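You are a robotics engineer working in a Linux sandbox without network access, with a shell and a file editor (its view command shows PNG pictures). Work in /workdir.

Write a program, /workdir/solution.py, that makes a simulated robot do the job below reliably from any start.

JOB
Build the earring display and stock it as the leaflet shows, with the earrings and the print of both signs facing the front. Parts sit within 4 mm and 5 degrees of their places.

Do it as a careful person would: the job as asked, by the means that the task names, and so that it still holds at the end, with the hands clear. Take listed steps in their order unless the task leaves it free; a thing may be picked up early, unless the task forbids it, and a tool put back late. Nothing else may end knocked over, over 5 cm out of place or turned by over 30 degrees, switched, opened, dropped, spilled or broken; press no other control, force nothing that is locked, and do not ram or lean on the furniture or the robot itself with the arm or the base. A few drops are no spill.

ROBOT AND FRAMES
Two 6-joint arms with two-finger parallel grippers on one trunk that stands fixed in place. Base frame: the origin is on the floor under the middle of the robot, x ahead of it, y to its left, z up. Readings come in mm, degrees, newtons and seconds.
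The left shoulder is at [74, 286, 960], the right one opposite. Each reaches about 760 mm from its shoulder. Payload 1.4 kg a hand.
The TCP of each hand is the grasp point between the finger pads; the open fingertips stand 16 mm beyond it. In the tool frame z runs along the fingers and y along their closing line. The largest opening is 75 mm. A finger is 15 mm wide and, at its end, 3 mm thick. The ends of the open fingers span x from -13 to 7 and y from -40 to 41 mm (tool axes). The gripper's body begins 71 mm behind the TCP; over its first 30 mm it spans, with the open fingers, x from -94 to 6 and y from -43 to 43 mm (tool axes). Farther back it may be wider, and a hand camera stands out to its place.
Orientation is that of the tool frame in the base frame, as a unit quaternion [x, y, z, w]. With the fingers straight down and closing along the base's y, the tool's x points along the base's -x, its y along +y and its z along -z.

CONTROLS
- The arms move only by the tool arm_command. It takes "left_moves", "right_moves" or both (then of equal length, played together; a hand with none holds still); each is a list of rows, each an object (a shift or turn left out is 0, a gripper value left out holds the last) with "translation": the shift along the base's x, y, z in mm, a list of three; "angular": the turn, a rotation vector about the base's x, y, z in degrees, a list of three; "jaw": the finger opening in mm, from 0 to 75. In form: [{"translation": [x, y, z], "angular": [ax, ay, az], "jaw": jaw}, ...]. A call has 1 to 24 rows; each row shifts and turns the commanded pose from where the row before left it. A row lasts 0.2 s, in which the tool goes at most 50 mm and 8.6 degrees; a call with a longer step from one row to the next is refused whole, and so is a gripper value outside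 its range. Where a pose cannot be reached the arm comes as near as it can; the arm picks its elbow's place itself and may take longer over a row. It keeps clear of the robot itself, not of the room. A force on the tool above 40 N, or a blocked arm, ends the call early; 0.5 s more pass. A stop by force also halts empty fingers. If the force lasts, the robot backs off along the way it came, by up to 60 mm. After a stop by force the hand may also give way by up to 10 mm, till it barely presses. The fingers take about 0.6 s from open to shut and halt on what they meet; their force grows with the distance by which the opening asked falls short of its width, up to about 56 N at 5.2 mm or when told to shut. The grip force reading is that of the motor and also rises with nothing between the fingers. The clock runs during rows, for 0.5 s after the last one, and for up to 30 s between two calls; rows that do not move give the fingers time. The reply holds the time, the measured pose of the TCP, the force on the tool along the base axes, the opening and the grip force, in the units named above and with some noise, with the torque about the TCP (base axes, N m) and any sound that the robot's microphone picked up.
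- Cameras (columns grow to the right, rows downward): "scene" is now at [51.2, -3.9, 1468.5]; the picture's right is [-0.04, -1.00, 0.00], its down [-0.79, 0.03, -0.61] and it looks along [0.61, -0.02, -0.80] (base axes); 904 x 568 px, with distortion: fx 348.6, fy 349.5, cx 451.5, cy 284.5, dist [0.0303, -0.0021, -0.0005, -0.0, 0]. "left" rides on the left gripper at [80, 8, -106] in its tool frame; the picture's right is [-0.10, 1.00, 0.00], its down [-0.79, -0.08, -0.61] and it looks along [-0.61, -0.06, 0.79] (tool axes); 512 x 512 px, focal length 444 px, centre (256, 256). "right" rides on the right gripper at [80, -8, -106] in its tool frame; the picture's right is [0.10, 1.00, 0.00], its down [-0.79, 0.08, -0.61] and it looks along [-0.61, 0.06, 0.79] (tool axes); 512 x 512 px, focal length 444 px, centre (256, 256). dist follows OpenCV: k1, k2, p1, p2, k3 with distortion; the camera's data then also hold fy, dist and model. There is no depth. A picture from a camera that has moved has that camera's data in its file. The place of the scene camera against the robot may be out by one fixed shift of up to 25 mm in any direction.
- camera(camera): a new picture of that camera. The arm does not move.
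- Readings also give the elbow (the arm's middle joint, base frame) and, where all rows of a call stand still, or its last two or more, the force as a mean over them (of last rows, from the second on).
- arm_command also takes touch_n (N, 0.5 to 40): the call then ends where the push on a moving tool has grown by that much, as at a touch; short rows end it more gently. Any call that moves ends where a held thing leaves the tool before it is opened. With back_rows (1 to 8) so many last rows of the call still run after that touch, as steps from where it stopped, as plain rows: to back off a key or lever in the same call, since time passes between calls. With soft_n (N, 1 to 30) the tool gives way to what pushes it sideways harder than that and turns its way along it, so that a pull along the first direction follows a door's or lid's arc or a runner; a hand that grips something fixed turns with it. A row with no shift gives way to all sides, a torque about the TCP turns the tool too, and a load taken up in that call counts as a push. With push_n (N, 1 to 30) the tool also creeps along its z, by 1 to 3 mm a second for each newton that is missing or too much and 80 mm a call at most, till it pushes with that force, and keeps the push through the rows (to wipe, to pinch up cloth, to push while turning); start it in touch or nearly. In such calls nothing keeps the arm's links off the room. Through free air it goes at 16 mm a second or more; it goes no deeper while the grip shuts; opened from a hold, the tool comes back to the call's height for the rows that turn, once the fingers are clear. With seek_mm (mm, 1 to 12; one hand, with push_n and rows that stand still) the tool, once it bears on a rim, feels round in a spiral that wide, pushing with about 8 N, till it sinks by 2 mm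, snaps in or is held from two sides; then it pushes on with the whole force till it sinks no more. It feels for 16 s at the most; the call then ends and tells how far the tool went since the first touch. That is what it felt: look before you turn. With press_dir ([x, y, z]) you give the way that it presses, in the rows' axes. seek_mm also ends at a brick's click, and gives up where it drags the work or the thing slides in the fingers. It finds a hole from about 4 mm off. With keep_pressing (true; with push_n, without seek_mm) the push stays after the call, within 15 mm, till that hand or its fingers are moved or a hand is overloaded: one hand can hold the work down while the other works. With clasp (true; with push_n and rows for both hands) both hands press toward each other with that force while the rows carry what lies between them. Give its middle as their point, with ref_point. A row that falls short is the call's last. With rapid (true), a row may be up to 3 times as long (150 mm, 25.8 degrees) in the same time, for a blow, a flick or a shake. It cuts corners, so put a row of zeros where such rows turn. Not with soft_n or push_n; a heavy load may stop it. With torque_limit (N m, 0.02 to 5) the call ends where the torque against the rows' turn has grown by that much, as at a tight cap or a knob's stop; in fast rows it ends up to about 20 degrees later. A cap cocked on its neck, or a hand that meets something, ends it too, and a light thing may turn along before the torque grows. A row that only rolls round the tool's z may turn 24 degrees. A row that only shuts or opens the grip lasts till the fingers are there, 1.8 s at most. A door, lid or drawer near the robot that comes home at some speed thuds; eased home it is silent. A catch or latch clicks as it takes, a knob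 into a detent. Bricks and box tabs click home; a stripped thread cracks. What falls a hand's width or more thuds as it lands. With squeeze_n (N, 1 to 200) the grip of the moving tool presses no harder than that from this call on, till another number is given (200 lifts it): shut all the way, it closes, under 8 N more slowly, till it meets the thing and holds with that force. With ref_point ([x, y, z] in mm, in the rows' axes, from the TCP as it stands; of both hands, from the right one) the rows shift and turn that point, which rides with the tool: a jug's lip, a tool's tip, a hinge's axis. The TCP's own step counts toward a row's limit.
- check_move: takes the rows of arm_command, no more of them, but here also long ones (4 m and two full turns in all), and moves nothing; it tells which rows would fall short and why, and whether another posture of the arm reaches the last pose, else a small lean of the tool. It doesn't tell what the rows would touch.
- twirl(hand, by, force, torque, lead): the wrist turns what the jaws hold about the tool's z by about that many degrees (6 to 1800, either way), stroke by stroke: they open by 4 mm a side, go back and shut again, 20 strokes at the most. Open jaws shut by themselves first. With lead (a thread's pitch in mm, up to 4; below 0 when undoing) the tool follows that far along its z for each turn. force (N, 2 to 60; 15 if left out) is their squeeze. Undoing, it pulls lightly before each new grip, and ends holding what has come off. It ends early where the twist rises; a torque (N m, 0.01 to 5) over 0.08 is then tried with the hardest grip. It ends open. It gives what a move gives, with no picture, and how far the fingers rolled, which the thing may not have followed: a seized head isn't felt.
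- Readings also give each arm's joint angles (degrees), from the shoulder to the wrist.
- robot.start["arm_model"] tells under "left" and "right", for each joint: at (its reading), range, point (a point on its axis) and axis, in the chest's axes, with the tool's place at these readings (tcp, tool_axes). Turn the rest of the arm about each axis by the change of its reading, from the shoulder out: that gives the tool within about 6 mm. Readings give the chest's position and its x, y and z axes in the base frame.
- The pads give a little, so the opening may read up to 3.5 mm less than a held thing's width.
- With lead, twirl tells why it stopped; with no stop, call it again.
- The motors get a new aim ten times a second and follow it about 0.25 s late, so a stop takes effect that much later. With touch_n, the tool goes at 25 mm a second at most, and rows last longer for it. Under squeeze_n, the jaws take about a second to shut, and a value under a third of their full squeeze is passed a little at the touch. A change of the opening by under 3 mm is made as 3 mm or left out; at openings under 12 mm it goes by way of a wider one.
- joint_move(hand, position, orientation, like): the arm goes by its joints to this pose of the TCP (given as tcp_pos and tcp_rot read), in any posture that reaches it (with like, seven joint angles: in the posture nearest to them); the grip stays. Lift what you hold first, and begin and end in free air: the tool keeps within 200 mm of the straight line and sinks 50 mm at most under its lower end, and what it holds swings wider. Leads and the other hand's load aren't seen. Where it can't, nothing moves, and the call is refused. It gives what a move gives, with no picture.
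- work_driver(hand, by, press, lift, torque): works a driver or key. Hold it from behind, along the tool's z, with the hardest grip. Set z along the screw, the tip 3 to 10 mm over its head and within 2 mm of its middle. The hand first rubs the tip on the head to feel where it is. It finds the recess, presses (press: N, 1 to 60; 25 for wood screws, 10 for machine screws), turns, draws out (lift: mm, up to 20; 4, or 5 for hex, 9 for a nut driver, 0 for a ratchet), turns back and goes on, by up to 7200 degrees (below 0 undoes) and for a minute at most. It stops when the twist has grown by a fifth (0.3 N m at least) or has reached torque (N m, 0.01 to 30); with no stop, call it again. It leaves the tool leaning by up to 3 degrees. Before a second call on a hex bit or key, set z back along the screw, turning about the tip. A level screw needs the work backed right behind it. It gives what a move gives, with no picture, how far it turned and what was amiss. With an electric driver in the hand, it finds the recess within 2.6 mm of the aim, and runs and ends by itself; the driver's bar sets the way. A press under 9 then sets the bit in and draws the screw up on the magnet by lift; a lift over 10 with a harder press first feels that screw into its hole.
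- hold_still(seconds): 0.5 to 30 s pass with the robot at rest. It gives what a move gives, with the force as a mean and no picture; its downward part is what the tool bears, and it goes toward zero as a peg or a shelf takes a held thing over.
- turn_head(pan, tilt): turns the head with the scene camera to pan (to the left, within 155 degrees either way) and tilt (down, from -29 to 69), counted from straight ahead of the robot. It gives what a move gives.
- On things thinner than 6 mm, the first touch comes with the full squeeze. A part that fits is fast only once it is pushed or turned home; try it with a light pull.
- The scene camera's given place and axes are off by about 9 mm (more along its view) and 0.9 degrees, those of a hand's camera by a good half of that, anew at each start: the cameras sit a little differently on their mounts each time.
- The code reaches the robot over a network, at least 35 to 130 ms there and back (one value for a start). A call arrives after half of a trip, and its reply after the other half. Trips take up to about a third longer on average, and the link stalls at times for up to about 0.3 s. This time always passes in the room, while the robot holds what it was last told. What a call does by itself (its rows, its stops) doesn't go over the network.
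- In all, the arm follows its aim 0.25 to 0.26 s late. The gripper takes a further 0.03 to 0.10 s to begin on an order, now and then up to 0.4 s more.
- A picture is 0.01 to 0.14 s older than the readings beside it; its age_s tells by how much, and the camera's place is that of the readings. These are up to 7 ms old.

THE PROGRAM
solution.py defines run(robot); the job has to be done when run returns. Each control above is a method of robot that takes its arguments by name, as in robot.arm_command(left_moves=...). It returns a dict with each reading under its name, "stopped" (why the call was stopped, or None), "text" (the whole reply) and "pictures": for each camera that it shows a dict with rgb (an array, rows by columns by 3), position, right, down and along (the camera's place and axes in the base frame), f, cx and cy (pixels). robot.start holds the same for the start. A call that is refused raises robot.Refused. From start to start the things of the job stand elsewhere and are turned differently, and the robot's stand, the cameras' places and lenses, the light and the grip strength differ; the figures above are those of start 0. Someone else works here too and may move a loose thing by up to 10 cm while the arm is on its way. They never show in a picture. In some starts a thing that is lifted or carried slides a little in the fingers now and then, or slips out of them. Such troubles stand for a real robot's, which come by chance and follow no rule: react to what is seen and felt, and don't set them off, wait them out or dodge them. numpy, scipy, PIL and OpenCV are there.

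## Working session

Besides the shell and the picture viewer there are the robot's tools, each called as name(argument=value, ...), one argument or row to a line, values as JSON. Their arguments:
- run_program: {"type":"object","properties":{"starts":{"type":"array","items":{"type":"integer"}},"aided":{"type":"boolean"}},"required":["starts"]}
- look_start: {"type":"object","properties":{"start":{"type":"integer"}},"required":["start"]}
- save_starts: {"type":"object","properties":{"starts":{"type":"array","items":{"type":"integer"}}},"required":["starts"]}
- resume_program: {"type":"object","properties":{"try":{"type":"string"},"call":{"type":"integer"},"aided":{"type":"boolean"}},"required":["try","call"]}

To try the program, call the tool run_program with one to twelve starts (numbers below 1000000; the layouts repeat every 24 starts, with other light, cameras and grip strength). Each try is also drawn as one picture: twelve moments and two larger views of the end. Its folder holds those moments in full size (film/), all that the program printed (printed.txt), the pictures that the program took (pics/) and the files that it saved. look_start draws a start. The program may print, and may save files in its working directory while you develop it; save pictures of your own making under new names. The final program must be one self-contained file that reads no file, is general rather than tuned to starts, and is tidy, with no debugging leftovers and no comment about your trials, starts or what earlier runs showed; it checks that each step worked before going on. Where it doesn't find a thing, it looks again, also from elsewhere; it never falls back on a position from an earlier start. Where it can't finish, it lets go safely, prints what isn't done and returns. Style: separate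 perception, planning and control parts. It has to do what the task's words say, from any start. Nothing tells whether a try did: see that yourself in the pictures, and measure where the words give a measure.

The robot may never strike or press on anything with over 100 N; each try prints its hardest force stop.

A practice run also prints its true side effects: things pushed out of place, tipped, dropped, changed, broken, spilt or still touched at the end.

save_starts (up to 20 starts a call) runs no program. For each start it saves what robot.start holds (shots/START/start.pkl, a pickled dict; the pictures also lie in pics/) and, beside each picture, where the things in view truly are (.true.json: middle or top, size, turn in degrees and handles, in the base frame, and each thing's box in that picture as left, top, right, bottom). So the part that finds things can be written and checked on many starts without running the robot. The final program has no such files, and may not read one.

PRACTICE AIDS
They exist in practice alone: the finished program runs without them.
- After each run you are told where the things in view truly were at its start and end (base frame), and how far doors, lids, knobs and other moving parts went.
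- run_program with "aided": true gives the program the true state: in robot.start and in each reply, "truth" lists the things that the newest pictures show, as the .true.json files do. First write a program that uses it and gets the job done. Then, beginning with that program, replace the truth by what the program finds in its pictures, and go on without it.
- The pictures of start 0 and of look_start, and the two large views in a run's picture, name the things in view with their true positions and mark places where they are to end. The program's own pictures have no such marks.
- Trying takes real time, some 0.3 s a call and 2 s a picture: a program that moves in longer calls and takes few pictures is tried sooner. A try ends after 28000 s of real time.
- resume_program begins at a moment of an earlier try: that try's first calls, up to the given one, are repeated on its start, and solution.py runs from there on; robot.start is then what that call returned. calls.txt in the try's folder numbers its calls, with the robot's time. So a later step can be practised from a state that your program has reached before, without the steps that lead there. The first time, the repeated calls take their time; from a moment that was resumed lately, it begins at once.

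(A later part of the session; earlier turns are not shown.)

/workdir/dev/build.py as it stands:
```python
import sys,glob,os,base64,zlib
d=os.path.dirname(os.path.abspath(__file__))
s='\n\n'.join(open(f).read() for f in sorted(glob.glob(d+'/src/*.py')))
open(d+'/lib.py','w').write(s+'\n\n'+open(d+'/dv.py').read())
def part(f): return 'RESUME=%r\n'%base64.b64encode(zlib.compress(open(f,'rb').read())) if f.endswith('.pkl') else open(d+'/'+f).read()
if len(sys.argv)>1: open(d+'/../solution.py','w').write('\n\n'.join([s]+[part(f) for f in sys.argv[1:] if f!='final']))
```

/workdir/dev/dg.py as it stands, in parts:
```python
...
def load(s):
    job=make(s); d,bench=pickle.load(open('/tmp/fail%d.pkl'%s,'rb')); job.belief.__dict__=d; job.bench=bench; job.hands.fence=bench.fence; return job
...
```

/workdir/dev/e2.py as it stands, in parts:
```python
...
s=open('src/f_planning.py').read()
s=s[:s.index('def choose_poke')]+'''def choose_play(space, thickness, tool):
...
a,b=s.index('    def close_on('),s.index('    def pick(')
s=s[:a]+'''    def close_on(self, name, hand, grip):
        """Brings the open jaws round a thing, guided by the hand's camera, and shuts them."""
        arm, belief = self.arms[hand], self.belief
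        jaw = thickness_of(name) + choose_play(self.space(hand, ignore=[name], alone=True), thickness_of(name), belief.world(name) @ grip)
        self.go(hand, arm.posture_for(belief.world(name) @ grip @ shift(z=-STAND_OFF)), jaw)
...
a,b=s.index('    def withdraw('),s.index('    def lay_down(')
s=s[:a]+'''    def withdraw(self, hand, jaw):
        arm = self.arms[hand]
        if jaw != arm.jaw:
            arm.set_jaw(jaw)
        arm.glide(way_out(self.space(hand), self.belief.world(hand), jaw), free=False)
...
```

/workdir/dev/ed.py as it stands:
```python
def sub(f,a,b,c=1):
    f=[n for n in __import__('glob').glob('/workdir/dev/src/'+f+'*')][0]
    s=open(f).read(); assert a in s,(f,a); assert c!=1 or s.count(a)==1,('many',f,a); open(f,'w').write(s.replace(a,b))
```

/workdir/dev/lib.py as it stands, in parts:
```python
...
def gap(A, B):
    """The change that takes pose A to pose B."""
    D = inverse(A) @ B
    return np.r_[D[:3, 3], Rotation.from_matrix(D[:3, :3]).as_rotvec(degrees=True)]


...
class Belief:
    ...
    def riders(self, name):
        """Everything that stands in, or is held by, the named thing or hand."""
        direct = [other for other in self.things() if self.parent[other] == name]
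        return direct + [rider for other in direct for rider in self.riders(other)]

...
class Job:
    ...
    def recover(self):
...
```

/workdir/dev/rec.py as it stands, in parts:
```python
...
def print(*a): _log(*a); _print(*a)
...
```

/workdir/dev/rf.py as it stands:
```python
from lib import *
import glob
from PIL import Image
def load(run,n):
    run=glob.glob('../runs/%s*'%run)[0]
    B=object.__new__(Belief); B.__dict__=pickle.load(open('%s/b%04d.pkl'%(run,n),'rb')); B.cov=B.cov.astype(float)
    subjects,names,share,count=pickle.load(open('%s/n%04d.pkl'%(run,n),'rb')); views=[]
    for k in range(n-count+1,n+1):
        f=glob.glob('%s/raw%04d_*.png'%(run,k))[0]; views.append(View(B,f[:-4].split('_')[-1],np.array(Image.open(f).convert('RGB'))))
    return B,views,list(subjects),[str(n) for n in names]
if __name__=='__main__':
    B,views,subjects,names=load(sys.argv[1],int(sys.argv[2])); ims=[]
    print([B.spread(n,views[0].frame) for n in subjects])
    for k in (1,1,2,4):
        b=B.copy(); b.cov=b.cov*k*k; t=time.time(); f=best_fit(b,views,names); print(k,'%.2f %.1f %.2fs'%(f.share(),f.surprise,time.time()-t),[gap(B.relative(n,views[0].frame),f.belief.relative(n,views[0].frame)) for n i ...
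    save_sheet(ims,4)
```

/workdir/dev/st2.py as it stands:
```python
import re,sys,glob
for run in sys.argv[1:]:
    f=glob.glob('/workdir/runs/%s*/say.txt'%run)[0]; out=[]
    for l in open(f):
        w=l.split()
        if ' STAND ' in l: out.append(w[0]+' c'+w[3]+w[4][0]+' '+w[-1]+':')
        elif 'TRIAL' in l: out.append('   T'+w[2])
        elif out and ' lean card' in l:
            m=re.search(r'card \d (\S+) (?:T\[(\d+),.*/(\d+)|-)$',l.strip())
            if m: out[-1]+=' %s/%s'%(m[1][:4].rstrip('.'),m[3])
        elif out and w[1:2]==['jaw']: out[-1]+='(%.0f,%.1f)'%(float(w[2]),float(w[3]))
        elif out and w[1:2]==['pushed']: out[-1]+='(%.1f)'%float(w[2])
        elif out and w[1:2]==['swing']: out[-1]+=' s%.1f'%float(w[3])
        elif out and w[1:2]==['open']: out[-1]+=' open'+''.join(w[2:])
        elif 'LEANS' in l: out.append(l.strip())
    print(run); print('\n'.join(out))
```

```bash
cd /workdir/dev; sed -n 1,262p src/d_vision.py; cat q6.py; ls ../runs/027_start5/b*.pkl | tail -1; tail -5 ../runs/027_start5/say.txt | cut -c1-200
```

```text
# ======================================================================================
# Perception: fitting the models' edges to a picture
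# ======================================================================================

class View:
    """What a camera takes in from where it is believed to be; the picture may be still to come."""

    def __init__(self, belief, camera, rgb=None, focal=FOCAL, centre=(255.5, 255.5), size=(PIXELS, PIXELS)):
        self.camera, self.frame = camera, f'{camera} camera'
        self.focal, self.centre, self.size = focal, np.array(centre), np.array(size)
        self.image = None if rgb is None else cv2.GaussianBlur(rgb.astype(np.float32), (0, 0), .6)
        self.mask = self.robot_mask(belief)

    def project(self, points):
        return points[..., :2] / np.maximum(points[..., 2:], 4) * self.focal + self.centre

    def robot_mask(self, belief):
        """Where the robot's own arms are in the way."""
        mask = np.zeros(self.size[::-1], np.uint8)
        for hand in HANDS:
            to_camera = belief.relative(hand, self.frame)
            doubt = belief.spread(hand, self.frame)[:3].max()
            for hull in hand_hulls(belief.opening[hand]):
                points = carry(to_camera, hull)
                if points[:, 2].min() > 0 or hand == self.camera:
                    outline = cv2.convexHull(self.project(points).astype(np.int32))
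                    margin = 4 + min(25, 1.5 * doubt * self.focal / max(points[:, 2].mean(), 60))
                    cv2.fillConvexPoly(mask, outline, 1)
                    cv2.polylines(mask, [outline], True, 1, int(2 * margin))
            if hand != self.camera:
                links, radii = arm_balls(hand, belief.true_joints(hand))
                centres = np.vstack([carry(to_camera, HAND_BALLS[:, :3]), carry(inverse(belief.world(self.frame)), links)])
                for centre, radius in zip(centres, np.r_[HAND_BALLS[:, 3], radii] + min(doubt, 15)):
                    if centre[2] > radius:
                        cv2.circle(mask, self.project(centre).astype(int), int(radius * self.focal / centre[2]), 1, -1)
        return mask > 0

    def shows(self, points):
        pixels = self.project(points)
        inside = (points[:, 2] > 20) & (pixels > 4).all(1) & (pixels < self.size - 5).all(1)
        inside[inside] = ~self.mask[tuple(pixels[inside, ::-1].astype(int).T)]
        return inside


class Dots:
    """Dots on model edges as some views should show them, and how each moves across its edge with the state."""

    def __init__(self, pieces):
        """A piece: view, owner, pose in the camera, its sensitivity, points, tangents, ways to the bright side, edges."""
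        columns = []
        for number, (view, owner, T, sensitivity, points, tangents, bright, edges) in enumerate(pieces):
            seen = carry(T, points)
            pixels = view.project(seen)
            along = view.project(carry(T, points + .1 * tangents)) - pixels
            normal = along[:, ::-1] * (-1, 1) / length(along)[:, None]
            polarity = np.sign(((view.project(carry(T, points + .1 * bright)) - pixels) * normal).sum(1))
            scale = view.focal / seen[:, 2:]
            by_shift = np.c_[normal, -(normal * seen[:, :2]).sum(1) / seen[:, 2]] * scale @ T[:3, :3]
            by_state = np.c_[by_shift, np.cross(points, by_shift) * RAD] @ sensitivity
            columns.append((np.full(len(points), view.camera), np.full(len(points), owner), pixels, normal, polarity,
                            by_state, scale[:, 0], edges + 1000 * number))
        self.views = list(dict.fromkeys(piece[0] for piece in pieces))
        self.camera, self.owner, self.pixels, self.normal, self.polarity, self.by_state, scale, edges = \
            (np.concatenate(column) for column in zip(*columns))
        _, self.edge, counts = np.unique(edges, return_inverse=True, return_counts=True)
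        self.fellows = counts[self.edge]
        self.vote = np.minimum(1, np.sqrt(4 / self.fellows))
        self.weight = 1 / (.35 ** 2 + (.1 * scale) ** 2) / np.maximum(1, self.fellows / 3)

    def peaks(self, reach):
        shown = [(view, self.camera == view.camera) for view in self.views]
        found = [edge_peaks(view.image, self.pixels[own], self.normal[own], self.polarity[own], reach)
                 for view, own in shown if own.any()]
        return [np.concatenate(column) for column in zip(*found)]


def dots_of_things(belief, views, names):
    pieces = []
    for view in views:
        to_things = {name: belief.relative(view.frame, name) for name in belief.things()}
        for name in names:
            shape, T = shape_of(name), inverse(to_things[name])
            to_eye = to_things[name][:3, 3] - shape.points
            to_eye /= length(to_eye)[:, None]
            facing, other_facing = (to_eye * shape.face).sum(1), (to_eye * shape.other_face).sum(1)
            crease = (facing > 0) & (other_facing > 0)
            on_top = shape.face[:, 2] > .5
            chosen = np.flatnonzero((np.maximum(facing, other_facing) > .03) & (on_top | ~crease)
                                    & (np.abs((to_eye * shape.tangent).sum(1)) < .97)
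                                    & view.shows(carry(T, shape.points)))
            for other, to_other in to_things.items():
                lifted = shape.points[chosen] + .2 * (shape.face[chosen] + shape.other_face[chosen])
                hidden = shape_of(other).hides(to_other[:3, 3], carry(to_other @ T, lifted))
                chosen = chosen[~hidden]
            shaded = (facing > 0) & on_top & (crease | shape.rim)
            pieces.append((view, name, T, belief.sensitivity(name, view.frame), shape.points[chosen],
                           shape.tangent[chosen], -(shape.other_face * shaded[:, None])[chosen], shape.edge[chosen]))
    return Dots(pieces)


FINGER_OUTLINE = np.array([[6.8, 25.2, -55.4], [6.6, 7.5, -12.6], [6.5, 2.65, 15], [5.6, .2, 15],
                           [-5.4, -.2, 13.7], [-32.4, .9, -16]])


def dots_of_fingers(belief, view):
    """The outline of the camera's own dark fingers against the table."""
    hand, pieces = view.camera, []
    edges = np.repeat(np.arange(5), (14, 10, 2, 3, 14))
    along = np.concatenate([np.linspace(0, 1, count + 2)[1:-1] for count in np.bincount(edges)])
    T = belief.relative(hand, view.frame)
    for outline, way in zip(finger_pair(FINGER_OUTLINE, belief.opening[hand]), (1, -1)):
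        tangents = np.diff(outline, axis=0)[edges]
        points = outline[edges] + along[:, None] * tangents
        tangents /= length(tangents)[:, None]
        outward = way * np.cross(points - inverse(T)[:3, 3], tangents)
        chosen = (np.abs(view.project(carry(T, points)) - view.centre) < view.size / 2 - 5).all(1)
        pieces.append((view, hand, T, belief.sensitivity(hand, view.frame), points[chosen], tangents[chosen],
                       (outward / length(outward)[:, None])[chosen], edges[chosen]))
    return Dots(pieces)


def edge_peaks(image, pixels, normal, polarity, reach):
    """The strongest picture edges along each dot's normal: offsets in pixels and strengths from 0 to 1."""
    steps = np.arange(-reach - 1, reach + 1.01, .5)
    line = pixels[:, None] + normal[:, None] * steps[:, None]
    aside = (normal[:, ::-1] * (-1, 1))[:, None]
    profile = np.mean([cv2.remap(image, (line + k * aside).astype(np.float32), None, cv2.INTER_LINEAR,
                                 borderMode=cv2.BORDER_REPLICATE) for k in (-2, -.7, .7, 2)], axis=0)
    rise, colour = profile[:, 2:] - profile[:, :-2], profile[:, 1:-1]
    light, light_rise = colour.mean(2), rise.mean(2)
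    hue_rise = rise - colour * (light_rise / (light + 1))[..., None]
    slope = np.sqrt(light_rise ** 2 + 2 * (hue_rise ** 2).sum(2))
    before, here, after = slope[:, :-2], slope[:, 1:-1], slope[:, 2:]
    peak = (here >= after) & (here > before) & (light_rise[:, 1:-1] * polarity[:, None] >= 0)
    clearness = (here / (light[:, 1:-1] + 40)) ** 2
    strength = peak * clearness / (clearness + .045 ** 2)
    offset = steps[2:-2] + peak * .25 * (after - before) / np.maximum(2 * here - after - before, 1e-6)
    # The camera's tone curve draws an edge toward its dark side.
    contrast = np.pad((light[:, 4:] - light[:, :-4]) / (light[:, 4:] + light[:, :-4] + 20), ((0, 0), (1, 1)), 'edge')
    offset += .31 * contrast + .12 * np.tanh(10 * contrast)
    best = np.argsort(-strength, axis=1)[:, :3 + reach // 8]
    return np.take_along_axis(offset, best, 1), np.take_along_axis(strength, best, 1)


def search_change(moves, spots, offset, strength, beam=120):
    """The change of state that puts most dots on picture edges.

    A beam search: one dot after another is paired with each picture edge near it, or with none.
    Each pairing narrows the guess, and guesses are ranked by how well all dots could still fit.
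    """
    some = np.argsort(RANDOM.exponential(size=len(moves)) / spots.vote)[:220]
    moves, offset, strength = moves[some], offset[some].astype(np.float32), strength[some].astype(np.float32)
    sizes, ways = np.linalg.eigh(moves.T @ moves / len(moves))
    ways = ways.T[-np.clip((sizes > .15 ** 2).sum(), 1, 16):]
    moves = (moves @ ways.T).astype(np.float32)
    pairs = (moves[:, :, None] * moves[:, None]).reshape(len(moves), -1)
    mean, cov = np.zeros((1, len(ways)), np.float32), np.eye(len(ways), dtype=np.float32)[None]
    # A dot is a good one to pair if its neighbours on the same edge see picture edges at the same offsets.
    alike = np.exp(-.5 * (offset[:, None, :, None] - offset[None, :, None]) ** 2 / 2) * strength[None, :, None]
    fellows = spots.edge[some][:, None] == spots.edge[some]
    backing = strength * (alike.max(3) * fellows[..., None]).sum(1) / (1 + fellows.sum(1))[:, None]
    fresh = np.ones(len(moves))
    for _ in range(2 * len(ways) + 4):
        variance = cov.reshape(len(cov), -1) @ pairs.T
        appeal = np.sqrt(variance[:20].mean(0)) * backing.max(1) * fresh
        k = appeal.argmax()
        if variance[:20, k].mean() < .5:
            break
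        fresh[fellows[k]] *= .5
        fresh[k] = 0
        spread = variance[:, k] + .5
        gain = cov @ moves[k] / spread[:, None]
        miss = offset[k] - (mean @ moves[k])[:, None]
        guess, peak = np.nonzero((miss ** 2 < 12 * spread[:, None]) & (strength[k] > .15) & (spread[:, None] > 1.2))
        narrowed = cov - gain[:, :, None] * gain[:, None] * spread[:, None, None]
        mean = np.concatenate([mean, mean[guess] + gain[guess] * miss[guess, peak][:, None]])
        cov = np.concatenate([cov, narrowed[guess]])
        variance = (cov.reshape(len(cov), -1) @ pairs.T).clip(0)[..., None] + 1
        fit = strength * np.exp(-.5 * (offset - (mean @ moves.T)[..., None]) ** 2 / variance) / variance ** .25
        merit = fit.max(2).mean(1) - .002 * (mean ** 2).sum(1)
        best = np.argsort(-merit)[:beam]
        mean, cov = mean[best], cov[best]
    return mean[0] @ ways


class Fit:
    """The belief corrected by pictures, and for each thing how many of its dots lie on picture edges."""

    def __init__(self, belief, dots_in):
        self.belief, self.found, self.expected, self.surprise = belief, {}, {}, 0
        root = belief.cov_root()
        state, trial = np.zeros(root.shape[1]), belief
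        for narrowing in (1, .15, 0):
            spots = dots_in(trial)
            if len(spots.owner) < 6:
                return
            moves = spots.by_state @ root
            doubt = narrowing * np.percentile(length(moves), 80)
            offset, strength = spots.peaks(int(np.clip(3 + 3 * doubt, 4, 120)))
            step = narrowing * search_change(narrowing * moves, spots, offset, strength) if doubt > .8 else 0 * state
            for blur in (1.5, 1, .7, .7):
                miss = offset - (moves @ step)[:, None]
                trust = strength * np.exp(-.5 * (miss / blur) ** 2)
                miss, trust = miss[np.arange(len(miss)), trust.argmax(1)], trust.max(1)
                # An edge that shows only here and there is more likely chance.
                weight = spots.weight * trust * np.minimum(1, 2 * np.bincount(spots.edge, trust)[spots.edge] / spots.fellows)
                information = moves.T * weight @ moves + np.eye(len(state))
                step = step + np.linalg.solve(information, moves.T @ (weight * miss) - state - step)
            state = state + step
            trial = belief.changed(root @ state)
        trial.cov = root @ np.linalg.solve(information, root.T)
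        self.belief, self.spots, self.trust, self.surprise = trial, spots, trust, length(state)
        for name in set(spots.owner):
            votes = spots.vote * (spots.owner == name)
            self.found[name], self.expected[name] = votes @ trust, votes.sum()

    def share(self, name=None):
        """The part of the expected dots that was found, of one thing or of all."""
        names = [name] if name else self.found
        return sum(self.found.get(n, 0) for n in names) / (2 + sum(self.expected.get(n, 0) for n in names))

    def merit(self):
        shares = [self.share(name) for name in self.found if self.expected[name] > 12]
        return (2 * self.share() + min(shares, default=self.share())) / 3


def loosened(belief, names, freedom):
    """The belief with more doubt about some poses, each in the ways that it can move."""
    trial = belief.copy()
    for name in names:
        if name in HANDS:
            trial.loosen(name, freedom * TOOL_SPREAD)
        elif belief.parent[name] in HANDS:
            trial.allow_slip(name, 1.5 * freedom)
        elif belief.parent[name] == 'table':
            trial.loosen(name, freedom * lying(1.5, .6))
        else:
            trial.loosen(name, 2 * freedom * np.array(SHIFTINESS[kind_of(name)]))
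    return trial


def best_fit(belief, views, names, loose=(), plausible=lambda belief: True):
    """Fits the named things.  If they match poorly, the loose poses get more freedom: all at once, then one by one."""
    def fitted(trial, names):
        fit = Fit(trial, lambda guess: dots_of_things(guess, views, names))
        if not plausible(fit.belief):
            fit.found.clear()
        return fit

    best = fitted(belief, names)
    for freedom in (1, 2.5, 0, 2.5):
        if best.merit() < .64:
            fit = fitted(loosened(belief, loose, freedom), names)
            best = fit if fit.merit() > best.merit() + .03 else best
    for name in loose:
        if best.share() > .35 and best.expected.get(name, 0) > 12 and best.share(name) < .66:
            alone = fitted(loosened(best.belief, [name], 4), [name])
            if alone.share() > best.share(name) + .06:
                best = max(best, fitted(loosened(alone.belief, loose, .3), names), key=Fit.merit)
    return best


from lib import *
import glob
for a in sys.argv[1:]:
    run,n=a.split(':'); f=[f for f in sorted(glob.glob('/workdir/runs/%s/b[0-9]*.pkl'%run)) if int(f[-8:-4])<=int(n)][-1]
    B=object.__new__(Belief); B.__dict__=pickle.load(open(f,'rb'))
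    fence=Shape([((900,-2000,0),(2000,2000,2000))],[])
    for c in CARDS[:3]:
        cost,hand,fork=choose_fork(B,fence,c); here=B.world(B.parent[c])@upright(B,c); sp=Space(B,hand,fence,ignore=[c],alone=True)
        T=[here@fork,shift(z=32)@here@fork]+[here@fork@turn_about(HUB,Z,r) for r in(-11,11)]
        print(run,c,hand,round(cost,1),(fork[:2,2]*57).round(),np.array([sp.clearance(joints_for(hand,t)[None],o)[0] for t,o in zip(T,(27,27,14,14))]),sp.reach(np.array(T)))
../runs/027_start5/b1078.pkl
1078       lean card 2 -8.00 T[472,7,901]/-91/22
1078 STAND card 1 left inf -1 [12.4,14.,65.4] [-0.8,0.,-0.6]
Setback: the card 1 is out of reach.
The display is not finished: the card 1 is out of reach.
end t=1436
```

```bash
cd /workdir/dev; cat > /tmp/q.py <<'EOF'
from lib import *
import glob
f=sorted(glob.glob('/workdir/runs/027_start5/b[0-9]*.pkl'))[-1]
B=object.__new__(Belief); B.__dict__=pickle.load(open(f,'rb'))
for n in B.riders('base'): print(n,B.parent[n],gap(np.eye(4),B.local[n]).round(1))
print(B.offset)
EOF
PYTHONPATH=. python3 /tmp/q.py; grep -n "STAND\|LEANS" ../runs/027_start5/say.txt | cut -c1-150
```

```text
222:837 LEANS [5.0, 4.8, 5.3, 5.6, 5.7, 5.1] ['/6', '/6', '/6', '/6', '/6', '/6']
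223:837 STAND card 1 left 0.70 1 [0.,-16.1,66.9] [0.,0.1,-1.]
234:857 STAND card 2 left 1.39 1 [0.,-18.1,66.4] [0.,0.3,-1.]
249:880 STAND card 6 left 0.54 1 [0.,-16.1,66.9] [0.,0.1,-1.]
262:901 STAND card 3 left 0.66 1 [0.,-16.1,66.9] [0.,0.1,-1.]
273:918 STAND card 4 left 0.60 1 [0.,-16.1,66.9] [0.,0.1,-1.]
286:938 STAND card 5 left 0.52 1 [0.,-16.1,66.9] [0.,0.1,-1.]
301:960 LEANS [-5.3, -5.4, -2.9, -4.8, -2.5, -6.2] ['/6', '/6', '/3', '/6', '/3', '/6']
302:960 STAND card 2 left 3.44 -1 [-2.1,9.7,67.1] [0.1,0.3,-1.]
321:987 STAND card 1 left inf -1 [12.4,14.,65.4] [-0.8,0.,-0.6]
323:998 LEANS [5.4, 5.9, 6.0, -5.1, -2.6, -5.9] ['/6', '/6', '/6', '/6', '/3', '/6']
324:998 STAND card 2 left 2.53 1 [-2.1,-20.4,66.3] [0.1,0.4,-0.9]
326:1002 STAND card 1 left 1.53 1 [0.,-18.1,66.4] [0.,0.3,-1.]
328:1005 STAND card 3 left 0.63 1 [0.,-16.1,66.9] [0.,0.1,-1.]
341:1025 STAND card 6 left 2.15 -1 [0.,14.,67.] [0.,0.,-1.]
350:1039 STAND card 4 left 1.80 -1 [0.,14.,67.] [0.,0.,-1.]
359:1055 LEANS [-6.0, -6.2, -6.2, 6.2, -1.2, 5.9] ['/6', '/6', '/6', '/6', '/3', '/6']
360:1055 STAND card 2 left 3.38 -1 [-2.1,9.7,67.1] [0.1,0.3,-1.]
375:1078 STAND card 1 left inf -1 [12.4,14.,65.4] [-0.8,0.,-0.6]Traceback (most recent call last):
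  File "/tmp/q.py", line 1, in <module>
    from lib import *
  File "/workdir/dev/lib.py", line 10, in <module>
    import cv2
ModuleNotFoundError: No module named 'cv2'
```

```bash
cd /workdir/dev; cp /tmp/q.py tq.py; python3 tq.py
```

```text
price base [  0.3 -80.3   8.    0.5   0.5  -0.3]
header base [  1.6  79.8 195.6   0.   -0.2  -0.2]
side 1 base [-85.1  16.9   7.6   0.1   0.5  -0. ]
side 2 base [84.5 16.2  8.3  0.   0.7  0.5]
shelf 2 base [  4.5  49.8 124.  -12.9  -1.3  -0.2]
shelf 3 base [ 0.4  7.1 81.8 -1.3 -0.3  0.1]
shelf 1 base [  0.4 -35.4  39.8  -1.8  -0.2   0. ]
card 1 shelf 2 [-37.   -0.4   3.   -5.4   0.    0. ]
card 2 shelf 2 [37.  -0.5  3.  -6.5  0.   0. ]
card 3 shelf 3 [37.  -0.4  3.  -5.6  0.   0. ]
card 6 shelf 3 [-37.    0.5   3.    6.5   0.    0. ]
card 4 shelf 1 [37.   0.5  3.   6.8  0.   0. ]
card 5 shelf 1 [-37.   -0.1   3.   -0.6   0.    0. ]
{'left': array([ 0.03, -0.34,  0.07,  1.18,  1.35,  0.26]), 'right': array([ 0.78, -0.59,  0.25, -0.72, -0.33, -1.43])}
```

```bash
cd /workdir/dev; cat > /tmp/e1.py <<'EOF'
import sys
sys.path.insert(0,'/workdir/dev')
from ed import sub
sub('j_j','colours), tries=7)','colours), tries=12)')
sub('j_j','''    job.recover()
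''' if False else '''        print(f'The display is not finished: {setback}.')
    job.recover()''','''        print(f'The display is not finished: {setback}.')
    with contextlib.suppress(Setback):
        job.recover()''')
EOF
python3 /tmp/e1.py; python3 build.py dv.py rec.py; cat all.sh; cat src/a_geometry.py | head -40
```

```text
export OMP_NUM_THREADS=1 OPENBLAS_NUM_THREADS=1
n=$#; a=(); b=(); i=0; for s in "$@"; do if (( i%2 )); then b+=($s); else a+=($s); fi; i=$((i+1)); done
python3 fake.py ${a[@]} > /tmp/a.txt 2>&1 & python3 fake.py ${b[@]} > /tmp/b.txt 2>&1; wait; cat /tmp/a.txt /tmp/b.txt | sort -n
"""Builds the earring display and stocks it as the leaflet shows.

Lengths are in mm and angles in degrees.  A pose is a 4 x 4 matrix; a small change of a pose
is six numbers (shift, rotation vector) in the pose's own axes.
"""
import contextlib
import functools
import itertools

import cv2
import numpy as np
from scipy.spatial.distance import cdist
from scipy.spatial.transform import Rotation

X, Y, Z = np.eye(3)
RAD = np.pi / 180
RANDOM = np.random.default_rng(0)


class Setback(Exception):
    """A step did not work out; it may be tried again."""


class NoWay(Setback):
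    """No free way was found for an arm."""


class Blocked(Setback):
    """An arm has stopped because it lagged too far behind its aim."""


class Slipped(Setback):
    """A thing has slid in the fingers, or out of them."""


# ======================================================================================
# Geometry
# ======================================================================================

def pose(place=(0, 0, 0), axes=None):
```

run_program(
  starts=[55,38],
  aided=true,
)

```text
start 55: the program ran to its end; ended at 1901 s after 1338 calls; force stops 0; side effects: none; picture: runs/032_start55/film.png
truly, at the start (base frame, mm): display base middle [574.0, -43.0, 750.0], turned 19.0 degrees; stepped side middle [612.0, 253.0, 851.0], turned -79.0 degrees; stepped side middle [627.0, 175.0, 851.0], turned -79.0 degrees; display shelf middle [384.0, 216.0, 746.0], turned -97.0 degrees; display shelf middle [474.0, 218.0, 746.0], turned -88.0 degrees; display shelf middle [374.0, -56.0, 746.0], turned -93.0 degrees; pink earring card middle [508.0, -333.0, 774.0], turned -86.0 degrees; teal earring card middle [433.0, -251.0, 774.0], turned -86.0 degrees; white earring card middle [514.0, -420.0, 774.0], turned -86.0 degrees; pink earring card middle [444.0, -425.0, 774.0], turned -86.0 degrees; teal earring card middle [503.0, -247.0, 774.0], turned -86.0 degrees; white earring card middle [438.0, -338.0, 774.0], turned -86.0 degrees; header sign middle [650.0, -325.0, 766.0], turned -86.0 degrees; price sign middle [580.0, -329.0, 765.0], turned -86.0 degrees; card rest middle [545.0, -331.0, 749.0], turned -86.0 degrees; floor fan vanes middle [487.0, -716.0, 990.0], turned to 0.0 degrees (shut 0.0, open 180.0)
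truly, at the end (base frame, mm): display base middle [397.0, -50.0, 750.0], turned -89.0 degrees; stepped side middle [413.0, 36.0, 855.0], turned -89.0 degrees; stepped side middle [415.0, -134.0, 855.0], turned -89.0 degrees; display shelf middle [404.0, -49.0, 828.0], turned 91.0 degrees; display shelf middle [362.0, -50.0, 786.0], turned 90.0 degrees; display shelf middle [445.0, -49.0, 870.0], turned -89.0 degrees; pink earring card middle [359.0, -14.0, 813.0], turned -90.0 degrees; teal earring card middle [443.0, -13.0, 897.0], turned -89.0 degrees; white earring card middle [402.0, -13.0, 855.0], turned -89.0 degrees; pink earring card middle [402.0, -86.0, 855.0], turned -89.0 degrees; teal earring card middle [359.0, -88.0, 813.0], turned -90.0 degrees; white earring card middle [443.0, -86.0, 897.0], turned -89.0 degrees; header sign middle [476.0, -48.0, 958.0], turned -89.0 degrees; price sign middle [317.0, -50.0, 769.0], turned -90.0 degrees; candle lid middle [450.0, 485.0, 748.0], turned -90.0 degrees; candle lid middle [450.0, 570.0, 748.0], turned -90.0 degrees
truly, parts that move: floor fan vanes turns from 0 (shut) to 180 (open) degrees: 0 at the start, 0 to 0 on the way, 0 at the end
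Setback: the left camera does not find the base.
Setback: no grip on the side 2 is in reach.

start 38: the program ran to its end; ended at 560 s after 419 calls; force stops 0; side effects: none; picture: runs/032_start38/film.png
truly, at the start (base frame, mm): display base middle [604.0, -4.0, 750.0], turned -95.0 degrees; stepped side middle [676.0, 258.0, 851.0], turned -102.0 degrees; stepped side middle [659.0, 180.0, 851.0], turned -102.0 degrees; display shelf middle [379.0, 299.0, 746.0], turned 78.0 degrees; display shelf middle [518.0, 291.0, 746.0], turned -95.0 degrees; display shelf middle [434.0, 71.0, 746.0], turned -92.0 degrees; pink earring card middle [551.0, -290.0, 774.0], turned -89.0 degrees; teal earring card middle [479.0, -204.0, 774.0], turned -89.0 degrees; white earring card middle [553.0, -377.0, 774.0], turned -89.0 degrees; pink earring card middle [483.0, -378.0, 774.0], turned -89.0 degrees; teal earring card middle [549.0, -203.0, 774.0], turned -89.0 degrees; white earring card middle [481.0, -291.0, 774.0], turned -89.0 degrees; header sign middle [693.0, -287.0, 766.0], turned -89.0 degrees; price sign middle [623.0, -288.0, 765.0], turned -89.0 degrees; floor fan vanes middle [487.0, -666.0, 990.0], turned to 0.0 degrees (shut 0.0, open 180.0)
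truly, at the end (base frame, mm): display base middle [393.0, -2.0, 750.0], turned -95.0 degrees; stepped side middle [415.0, 80.0, 861.0], turned -95.0 degrees; stepped side middle [410.0, -90.0, 860.0], turned -95.0 degrees; display shelf middle [431.0, -7.0, 879.0], turned -100.0 degrees; display shelf middle [362.0, 0.0, 792.0], turned 85.0 degrees; display shelf middle [403.0, -4.0, 834.0], turned 87.0 degrees; pink earring card middle [551.0, -290.0, 774.0], turned -89.0 degrees; teal earring card middle [479.0, -204.0, 774.0], turned -89.0 degrees; teal earring card middle [549.0, -203.0, 774.0], turned -89.0 degrees; header sign middle [693.0, -287.0, 766.0], turned -89.0 degrees; price sign middle [623.0, -288.0, 765.0], turned -89.0 degrees; slotted rest middle [664.0, 218.0, 747.0], turned -102.0 degrees
truly, parts that move: floor fan vanes turns from 0 (shut) to 180 (open) degrees: 0 at the start, 0 to 0 on the way, 0 at the end
Setback: the base is not at the hand.
Setback: the side 2 is not in the hand.
Setback: the shelf 3 does not catch.
The display is not finished: no free way for the left arm.
```

```bash
cd /workdir/dev; python3 st2.py 032_start55 | cut -c1-400 | head -60
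```

```text
032_start55
742 LEANS [5.6, -5.8, 5.7, 5.7, 5.9, -6.0] ['/6', '/6', '/6', '/6', '/6', '/6']
742 c1r [0.,0.3,-0.9]: 5.74/6 5.67/6 5.63/6 5.86/6(-8.2) 5.85/6(-5.6) 1.36/1(-2.0) -3.4/3(1.2) -6.0/6(2.2) -6.0/6(-9.8) -6.0/6(-6.6) -4.7/5(-4.7) -3.8/4(-3.4) -2.7/3(-2.4) 0.02/0(-1.3) open 6.02/6 6.11/6(-8.0) 5.92/6(-5.5) 0.20/0(-1.7) -3.3/3(1.1) -5.8/6(2.1) -5.8/6(-9.7) -5.8/6(-7.0) -4.2/5(-3.8) -3.6/4(-2.9) -1.9/2(-1.6) 6.18/6(-0.9) open 6.14/6 6.24/6(-7.9) 4.72/4(-5.0) 0.58/1(-1.7) -2.8/3(1.1)
829 c3r [0.,0.3,-0.9]: 5.93/6 5.73/6 5.70/6 5.79/6(-7.1) 3.94/4(-3.8) -0.3/0(-0.6) -3.9/4(2.0) -6.1/6(2.8) -6.0/6(-9.4) -6.0/6(-6.6) -5.3/5(-4.6) -3.7/4(-3.6) -0.3/0(-2.5) open 3.78/4
860 c5r [0.,0.,-1.]: 6.06/6 6.20/6 6.13/6 6.07/6(-7.7) 4.06/4(-4.9) 1.08/1(-1.1) -2.0/2(0.9) -5.5/6(2.1) -5.5/6(-7.5) -4.6/5(-4.9) -4.1/4(-3.9) -3.1/3(-3.0) -0.1/1(-2.2) open 6.17/6 6.08/6(-8.0) None/4(-4.8) 1.45/1(-1.4) -1.7/2(0.8) -5.4/6(1.8) -5.2/6(-8.6) -5.2/6(-5.5) -4.0/5(-4.0) -3.1/4(-3.0) -2.0/3(-2.1) 2.29/2(-1.4) open 2.28/2
918 c4r [0.,0.3,-0.9]: 5.92/6 5.94/6 5.88/6 6.00/6(-8.0) 4.69/5(-4.6) 1.18/1(-1.4) -2.2/2(0.8) -5.9/6(2.4) -5.9/6(-9.2) -5.9/6(-6.2) -4.8/5(-4.2) -3.6/4(-3.2) 1.40/1(-2.2) open 5.80/6 5.96/6(-7.6) 4.63/5(-4.5) -0.2/0(-0.8) -2.2/2(1.1) -6.0/6(1.8) -6.1/6(-8.6) -6.0/6(-6.0) -4.5/4(-4.2) -3.7/3(-3.5) 4.36/5(-2.4) open 4.55/5 4.40/5(-7.1) 4.39/5(-4.6) -0.8/1(-0.8) -2.0/2(0.9) -6.2/6(2.3) -6.2/6(-9.1) 
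991 c2r [0.,0.3,-0.9]: -5.9/6 -5.9/6 -5.8/6 -5.9/6(1.4) -5.9/6(-8.3) -5.9/6(-5.2) -5.4/5(-4.4) -3.9/4(-3.3) -2.3/3(-2.2) 5.59/5(-1.3) open 6.09/6 6.10/6(-8.5) 5.48/5(-5.4) 2.16/2(-2.6) None/3(1.0) -5.7/6(2.1) -5.7/6(-9.9) -5.8/6(-7.2) -4.3/5(-3.5) -3.3/4(-2.7) -1.6/2(-1.6) 6.21/6(-0.6) open 6.26/6 6.18/6(-8.4) 5.39/5(-5.4) 0.62/0(-1.5) None/3(1.0) -5.6/6(1.9) -5.6/6(-9.7) -5.6/6(-7.0) -4.2/5(-3.4)
1064 c6r [0.,0.3,-1.]: -6.0/6 -6.0/6 -6.0/6 -5.8/6(0.5) -5.8/6(-7.9) -5.6/5(-4.7) -4.4/4(-3.8) -2.7/3(-2.7) -0.4/1(-1.9) open 5.81/6 6.05/6(-7.6) 5.61/5(-5.5) 1.31/1(-1.3) -2.1/2(1.1) -5.5/6(1.4) -5.5/6(-8.1) -5.6/6(-5.8) -4.7/5(-4.0) -3.5/4(-3.0) -1.9/2(-1.9) 5.41/5(-0.9) open 5.46/5 5.48/5(-7.2) 3.96/4(-4.1) 0.18/0(-1.0) -5.5/6(1.1) -5.5/6(-7.8) -5.6/6(-4.9) -4.1/4(-3.6) -2.4/3(-2.5) 5.40/5(-1.5
1136 LEANS [6.6, None, 5.9, 5.9, 2.0, 4.6] ['/6', '/2', '/6', '/6', '/2', '/5']
1136 c1r [-0.1,0.3,-0.9]: 6.26/6 6.36/6 6.32/6 6.48/6(-8.1) 5.89/5(-4.9) 0.30/0(-1.0) -2.4/3(0.9) -5.6/6(1.9) -5.5/6(-9.0) -5.5/6(-6.1) -4.5/5(-4.8) -2.9/4(-2.6) -2.8/3(-1.8) 2.37/1(-1.0) open 2.37/1
1171 c2r [0.,0.3,-0.9]: 2.05/2 2.05/2 1.98/2
1180 c6r [0.,0.3,-0.9]: 4.76/5 4.72/5 4.88/5 5.28/5(-7.5) 5.95/6(-5.4) 1.22/1(-1.4) -2.3/2(0.9) -4.0/4(1.9) -6.1/6(2.9) -6.0/6(-10.0) -5.8/6(-6.9) -4.7/5(-4.8) -4.1/4(-4.0) -3.3/3(-3.0) -1.6/1(-2.0) 6.01/6(-0.9) open 6.01/6 6.01/6(-7.8) 5.96/6(-5.4) 0.56/1(-1.5) -2.5/3(0.7) -5.6/6(1.8) -5.6/6(-8.9) -5.6/6(-5.2) -4.2/5(-3.9) -3.7/4(-3.0) -2.3/3(-1.9) 2.06/1(-0.9) open 1.98/1
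1242 c3r [0.,0.3,-0.9]: 5.89/6 5.69/6 5.79/6 5.86/6(-6.9) 3.81/4(-3.6) -0.5/0(-0.2) -1.9/2(0.6) -3.8/4(1.8) -6.0/6(2.6) -6.0/6(-7.9) -4.6/5(-5.4) -4.0/4(-4.4) -3.4/3(-3.5) 0.94/1(-2.4) open 1.26/1
1275 c4r [0.,0.3,-0.9]: 5.73/6 5.93/6 5.82/6 5.97/6(-7.8) 3.65/4(-3.8) -0.0/1(-1.2) -2.4/2(1.2) -6.1/6(2.1) -6.1/6(-9.3) -6.0/6(-6.3) -5.8/6(-4.7) -4.5/4(-3.8) -3.3/3(-2.8) 5.51/6(-1.8) open 5.91/6 5.91/6(-7.1) 3.73/4(-3.8) -0.1/0(-0.1) -1.7/1(1.0) -6.1/6(2.5) -6.1/6(-7.8) -5.9/6(-4.7) -4.7/5(-3.9) -3.2/3(-2.5) 3.36/3(-1.8) open 3.38/3
1334 LEANS [1.0, 1.8, -0.0, 3.4, 1.7, -0.3] ['/1', '/2', '/0', '/3', '/2', '/0']
```

```bash
cd /workdir/runs; cut -c1-170 032_start38/say.txt
```

```text
   search card rest 0.64 [ 582. -291.  -89.]
   search side rest 0.71 [ 662.  221. -102.]
   search base 0.77 [599.  -4. -94.]
   search shelf 1 0.73 [429.  71.  88.]
   search shelf 2 0.77 [512. 292.  85.]
   search shelf 3 0.71 [372. 299.  78.]
12 calibrated left [-0.1,-0.2,-0.3,-1.6,0.3,-0.2] [2.7,-1.6,-14.4,0.3,-0.1,-0.6]
21 calibrated right [0.4,-1.2,0.,-2.6,1.6,0.5] [2.,3.2,2.,0.2,0.7,0.2]
22 WORKPLACE [611.4,8.5,-93.5] [400.,5.,-96.] 29
22 PARK shelf 1 [440.3,81.,88.9] [450.,250.,-90.] left 2.15
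32 close 64.00 [2.3,0.7,0.9,0.1,0.6,-0.]
36 held 35.10 [1.3,0.2,1.2,-0.,0.5,-0.1]
44 RIM left 29 29 [-101.8,8.2,25.7] [-0.,0.6,-0.8]
53    rim [-4.5,-1.2,-4.9,0.3,-0.1,0.1]
64    rim [-0.9,1.1,-0.3,0.1,-0.1,-0.1]
68    slide [-43.7,1.6,0.5] lag [-8.4,3.7,-1.1] F 17.00 slip [0.7,-5.,-4.3] 26.40
71    slide [-40.3,2.9,-1.2] lag [-1.4,0.5,-3.7] F 19.13 slip [1.6,-4.7,-8.4] 26.70
74    slide [-40.7,-0.4,-3.8] lag [4.1,3.3,-4.6] F 19.53 slip [1.6,-3.6,-10.6] 26.70
77    slide [-40.4,2.4,-5.] lag [11.1,-1.1,-3.6] F 18.60 slip [3.7,0.6,-15.3] 26.70
79 RIM left 6 6 [-101.8,14.7,25.8] [-0.,0.2,-1.]
88    rim [2.4,-0.4,-1.1,-0.1,-0.6,0.2]
92   look 0.02 s0.7 base=0.02/35 BAD
92    slide [-50.4,7.8,-7.4] lag [35.,2.5,27.] F 17.00 slip [-0.2,1.8,2.5] 0.00
Setback: the base is not at the hand.
   search base 0.76 [456.   2. -93.]
97 WORKPLACE [456.1,2.1,-92.9] [400.,5.,-96.] 10
97 RIM left 10 10 [-101.8,14.7,25.8] [-0.,0.2,-1.]
105    rim [1.7,-0.5,1.5,-0.1,0.3,0.1]
109    slide [-29.2,6.9,-4.5] lag [-17.7,5.7,-4.] F 17.00 slip [0.4,-4.2,-2.] 26.40
112    slide [-30.2,6.4,-5.6] lag [-6.6,3.2,-4.8] F 21.74 slip [-0.1,-6.3,-3.1] 26.40
115    slide [-19.1,3.8,-6.3] lag [2.7,3.5,-2.6] F 23.00 slip [-0.1,-4.9,-2.9] 26.40
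117 INSTALL side 2 left 3.26 1 [0.,13.5,69.2] [-0.,0.8,-0.6]
126 close 38.00 [-2.3,-0.8,0.6,-0.1,-0.1,0.]
130   look 0.35 s3.2 side 2=0.35/43 BAD
Setback: the side 2 is not in the hand.
140     high [-12.4,1.4,12.4] [-9.9,2.8,38.9] [-0.3,10.6,-0.6] lean []
143     hover [-11.8,-1.6,14.7] [-10.4,-0.7,35.3] [-0.3,8.2,-0.3] lean []
146     land [-8.6,-3.5,12.5] [-7.5,-2.2,30.2] [0.,7.,-0.5] lean []
149     sweep [-7.7,-2.4,12.7] [-6.8,-1.8,28.9] [-0.,6.5,-0.2] lean []
152     sweep [-10.7,0.5,0.5] [-9.2,1.,20.9] [0.3,8.1,-0.2] lean []
155     sink [-9.2,-0.4,0.5] [-7.9,0.5,19.3] [0.8,7.5,-0.4] lean []
158     level [0.3,-0.4,0.6] [0.3,-0.3,1.5] [-0.1,0.3,-0.] lean []
163     DONE [-0.,-0.3,0.3] [-0.,-0.2,0.2] [-0.4,-0.1,-0.1] -0.44 T[403,-88,856]/-95/0
163 INSTALL side 1 left 2.84 1 [0.,13.5,69.2] [-0.,0.8,-0.6]
175 close 38.00 [-2.3,1.7,-0.2,-0.1,-0.3,0.1]
179 held 5.50 [-1.8,0.3,0.1,-0.6,0.4,0.7]
183     high [-15.1,-1.2,29.6] [-13.2,-1.4,52.5] [0.2,9.1,0.] lean [-0.3]
186     hover [-8.6,3.2,16.3] [-7.3,2.5,36.] [0.3,7.9,0.2] lean [-0.3]
189     land [-6.5,0.,12.7] [-5.5,0.9,29.3] [0.4,6.6,-0.4] lean [-0.3]
192     sweep [-16.8,-0.5,0.] [-15.,0.6,22.5] [0.4,9.,-0.5] lean [-0.3]
195     sink [-7.3,-0.9,0.3] [-5.9,0.3,20.1] [-0.1,7.9,-0.5] lean [-0.3]
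198     level [-0.6,-0.6,0.8] [-0.6,-0.3,1.] [0.2,0.1,-0.1] lean [-0.3]
203     DONE [-0.7,-0.5,-0.1] [-0.7,0.2,0.1] [-0.4,0.1,-0.3] -0.38 T[417,81,855]/-95/0
203 INSTALL shelf 2 left 4.11 -1 [-2.1,0.,17.7] [0.1,0.,-1.]
213 close 64.00 [0.2,0.9,0.9,0.3,0.,0.2]
217 held 35.10 [-0.8,0.3,2.,-0.,-0.1,0.2]
223     high [-1.3,-3.4,32.9] [-2.9,-8.3,53.5] [-2.4,-6.9,-1.8] lean [-0.6,0.3]
226     hover [-1.,-1.2,20.8] [-2.5,1.5,38.] [-4.5,-5.8,0.7] lean [-0.2,-0.1]
229     land [2.4,1.6,12.8] [-0.7,3.5,24.4] [-4.5,-3.9,0.5] lean [-2.,1.7]
232     sweep [-0.2,-0.5,10.8] [0.3,-2.2,20.9] [-4.7,-3.4,-0.7] lean [-0.3,-0.2]
235     sweep [0.5,1.3,10.3] [1.5,-0.5,26.2] [-3.9,-5.4,-0.8] lean [2.2,-0.2]
238     sweep [0.4,-0.5,5.2] [0.4,-0.9,24.4] [-4.3,-6.5,-0.4] lean [1.6,-0.1]
241     hover [0.2,-0.1,4.8] [1.1,-0.5,17.9] [-3.9,-4.4,-0.3] lean [2.4,-0.1]
244     land [0.2,-0.3,1.8] [0.6,1.2,12.5] [-3.9,-3.6,0.4] lean [-0.,-1.3]
247     sweep [-1.,-0.3,1.5] [-1.,-0.4,3.9] [-3.6,-0.8,-0.1] lean [-2.8,-3.]
250     press [0.8,-0.3,0.2] [0.5,-0.1,0.3] [0.5,-0.,0.1] lean [1.,0.4]
255     DONE [0.8,-0.4,0.2] [0.3,0.9,0.2] [0.3,0.,0.4] -0.27 T[359,1,786]/85/0
255 INSTALL shelf 1 left 4.49 -1 [-4.1,0.,18.1] [0.3,0.,-1.]
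265 close 64.00 [-0.2,0.2,-0.,-0.1,0.1,-0.2]
269 held 35.10 [0.1,0.3,0.,-0.1,0.2,-0.]
273     high [1.6,-6.4,35.4] [0.1,-6.4,51.5] [-4.5,-5.4,-0.2] lean [-0.,0.1]
276     hover [-2.5,2.6,19.8] [-3.9,2.2,38.8] [-4.1,-6.4,-0.4] lean [-0.,0.1]
279     land [-4.,3.4,12.] [-4.9,3.1,21.3] [-4.,-3.1,-0.2] lean [-0.7,-0.2]
282     sweep [-0.9,0.6,10.8] [-1.7,-1.2,13.6] [-4.6,-0.9,-0.6] lean [-0.7,-0.1]
285     sweep [-0.7,-0.,6.3] [-3.3,-2.,21.1] [-4.6,-5.,-0.9] lean [-1.8,-0.2]
288     hover [-0.5,0.3,4.9] [-3.,3.4,19.] [-4.1,-4.8,0.9] lean [-2.6,-0.9]
291     land [-0.7,-0.,4.4] [-2.3,2.8,12.2] [-3.8,-2.6,0.9] lean [-2.9,-1.5]
294     sweep [-0.4,-0.8,1.1] [-0.5,-0.2,1.4] [-3.6,-0.1,0.2] lean [-3.,-2.8]
297     upright [0.,-0.7,2.] [0.,0.1,2.2] [-3.6,-0.1,0.3] lean [-0.1,0.1]
302     DONE [-0.,0.2,-0.3] [-0.1,0.3,0.] [0.5,-0.1,0.] 0.10 T[400,-3,828]/85/0
302 INSTALL shelf 3 left 5.15 -1 [-6.1,0.,18.1] [0.4,0.,-0.9]
314 close 64.00 [-0.3,-0.6,0.4,0.3,0.3,-0.2]
318 held 35.10 [-0.5,0.3,1.3,-0.,0.,0.2]
323     high [3.3,-7.6,34.9] [1.8,-5.6,51.4] [-5.,-5.6,0.4] lean [0.1,0.2]
326     hover [-3.,0.1,20.9] [-4.9,-0.3,39.2] [-4.7,-6.2,-0.4] lean [-0.3,-0.]
329     land [-3.2,0.4,12.8] [-5.9,-0.3,31.] [-3.8,-6.1,-0.5] lean [-0.,0.7]
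332     sweep [-0.6,-0.,9.8] [-0.8,-0.6,19.7] [-4.3,-3.3,-0.3] lean [-0.3,-0.5]
335     sweep [-0.4,-0.5,9.1] [-1.4,-0.6,24.9] [-4.3,-5.3,-0.2] lean [-0.4,-0.4]
338     hover [0.2,-0.9,3.7] [-1.4,0.9,18.] [-4.2,-4.9,0.4] lean [-0.2,0.2]
341     land [0.2,-1.,2.] [-2.4,-2.4,13.5] [-4.2,-3.9,-0.6] lean [-0.8,-0.2]
344     sweep [0.4,-0.4,1.5] [-2.3,-0.9,13.1] [-3.6,-3.9,-0.3] lean [-1.,-0.]
347     sweep [0.1,-0.4,1.4] [-2.4,-0.3,12.8] [-3.8,-3.8,-0.1] lean [-1.8,-0.8]
350     sweep [-0.1,-0.6,1.3] [-2.7,-1.9,13.2] [-3.5,-4.,-0.6] lean [-2.6,-1.9]
354     hover [0.1,-0.7,4.2] [-2.,0.,15.6] [-4.2,-3.9,0.1] lean [-1.5,-1.3]
357     land [0.,-0.7,1.4] [-2.,-0.2,12.2] [-3.8,-3.6,0.] lean [-1.4,-1.1]
360     sweep [-0.1,-0.4,1.2] [-2.3,-0.7,12.4] [-3.3,-3.8,-0.2] lean [-2.2,-1.7]
363     sweep [-0.1,0.4,1.4] [-0.8,5.1,10.4] [-2.,-3.1,1.5] lean [-0.1,0.]
366     sweep [0.,0.2,1.5] [-0.9,4.5,11.] [-0.9,-3.2,1.4] lean [0.1,0.3]
370     hover [-0.,-0.,1.2] [-1.3,4.7,10.6] [-1.6,-3.2,1.6] lean [-0.9,-0.6]
373     land [0.1,-0.1,1.5] [-1.3,4.4,10.7] [-1.,-3.1,1.5] lean [-1.4,-0.6]
376     sweep [0.1,-0.3,1.3] [-1.1,3.9,10.7] [-0.1,-3.2,1.4] lean [-0.9,-0.4]
379     sweep [0.1,-0.1,1.1] [-1.8,1.,10.9] [0.2,-3.3,0.4] lean [-1.1,-0.9]
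382     sweep [0.6,-0.9,1.4] [-1.6,2.,10.] [0.7,-2.9,1.] lean [-1.6,-1.1]
386     hover [0.1,-0.3,1.3] [-1.1,3.3,8.4] [-0.8,-2.4,1.2] lean [-1.8,-1.5]
389     land [0.,-0.3,1.2] [-1.,3.2,8.2] [-0.7,-2.4,1.2] lean [-1.7,-1.5]
392     sweep [-0.,-0.3,1.2] [-1.1,3.,8.6] [-0.1,-2.5,1.1] lean [-1.4,-1.1]
395     sweep [0.3,-0.5,1.2] [-1.1,3.1,8.6] [0.2,-2.5,1.2] lean [-1.4,-1.1]
398     sweep [0.2,-0.3,0.9] [-0.4,3.4,7.6] [0.3,-2.2,1.3] lean [-1.2,-1.3]
402     hover [0.1,-0.3,1.2] [-0.4,3.4,6.9] [-0.9,-2.,1.2] lean [-1.,-1.2]
405     land [0.,-0.2,1.2] [-0.4,2.9,7.] [-1.3,-2.,1.] lean [-1.,-1.2]
408     sweep [0.1,-0.2,1.] [-0.3,2.7,7.] [-0.9,-2.,1.] lean [-0.7,-0.9]
411     sweep [0.1,-0.3,1.] [-0.3,2.7,6.9] [-0.8,-2.,1.] lean [-0.7,-0.8]
414     sweep [0.2,-0.2,1.1] [-0.3,3.2,6.3] [-0.8,-1.8,1.1] lean [-0.9,-1.]
Setback: the shelf 3 does not catch.
The display is not finished: no free way for the left arm.
end t=560
```

```bash
cd /workdir/dev; cat z2.py | head -30; cat q1.py; cd ../runs/032_start38; python3 -c "
import cv2,numpy as np
ims=[cv2.imread('fit%04d.jpg'%n) for n in (344,363)]
cv2.imwrite('/tmp/s.png',np.vstack(ims))
print(ims[0].shape)"
```

```text
from rf import *
run=sys.argv[1]
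for n in map(int,sys.argv[2:]):
    B,views,subj,names=load(run,n); name=subj[0]; k=kind_of(name)
    seat=slot_seat(name,subj[1],np.sign(B.relative(name,subj[1])[0,3])*CARD_X,0,11) if k=='card' else shelf_seat(name,int(round((B.relative(name,'base')[1,3]-SIDE_Y+52)/42.4))) if k=='shelf' else Seat('header',[(s,(0,NOTCH_Y,NOTCH_FLOOR)) for s in SIDES],15,14)
    t=time.time(); f=best_fit(B,views,names,['left','right',*subj],seat.possible); print(n,'%.2f'%f.share(),['%.2f'%f.share(s) for s in subj],seat.miss(f.belief,-1).round(1),seat.miss(f.belief,1).round(1),np.array([gap(np.eye(4),f.belief.local[n])[4] for n in SIDES]),'%.1fs'%(time.time()-t))
import pickle,sys,numpy as np
L=pickle.load(open('/workdir/runs/%s/log.pkl'%sys.argv[1],'rb')); h=sys.argv[2]; a,b=map(int,sys.argv[3:5]); t0=None
for n,name,kw,r in L:
    if a<=n<=b and "time" in r:
        rows=kw.get(h+'_moves',[]); d=np.sum([x.get('translation',[0,0,0]) for x in rows],0) if rows else ''
        print(n,name[:6],len(rows),[x['jaw'] for x in rows if 'jaw' in x],kw.get('squeeze_n',''),np.round(d,1) if rows else '','t%.1f'%r['time'],r[h+'_tcp_pos'],r[h+'_opening'],r[h+'_gripper_force'])
(768, 1536, 3)
```

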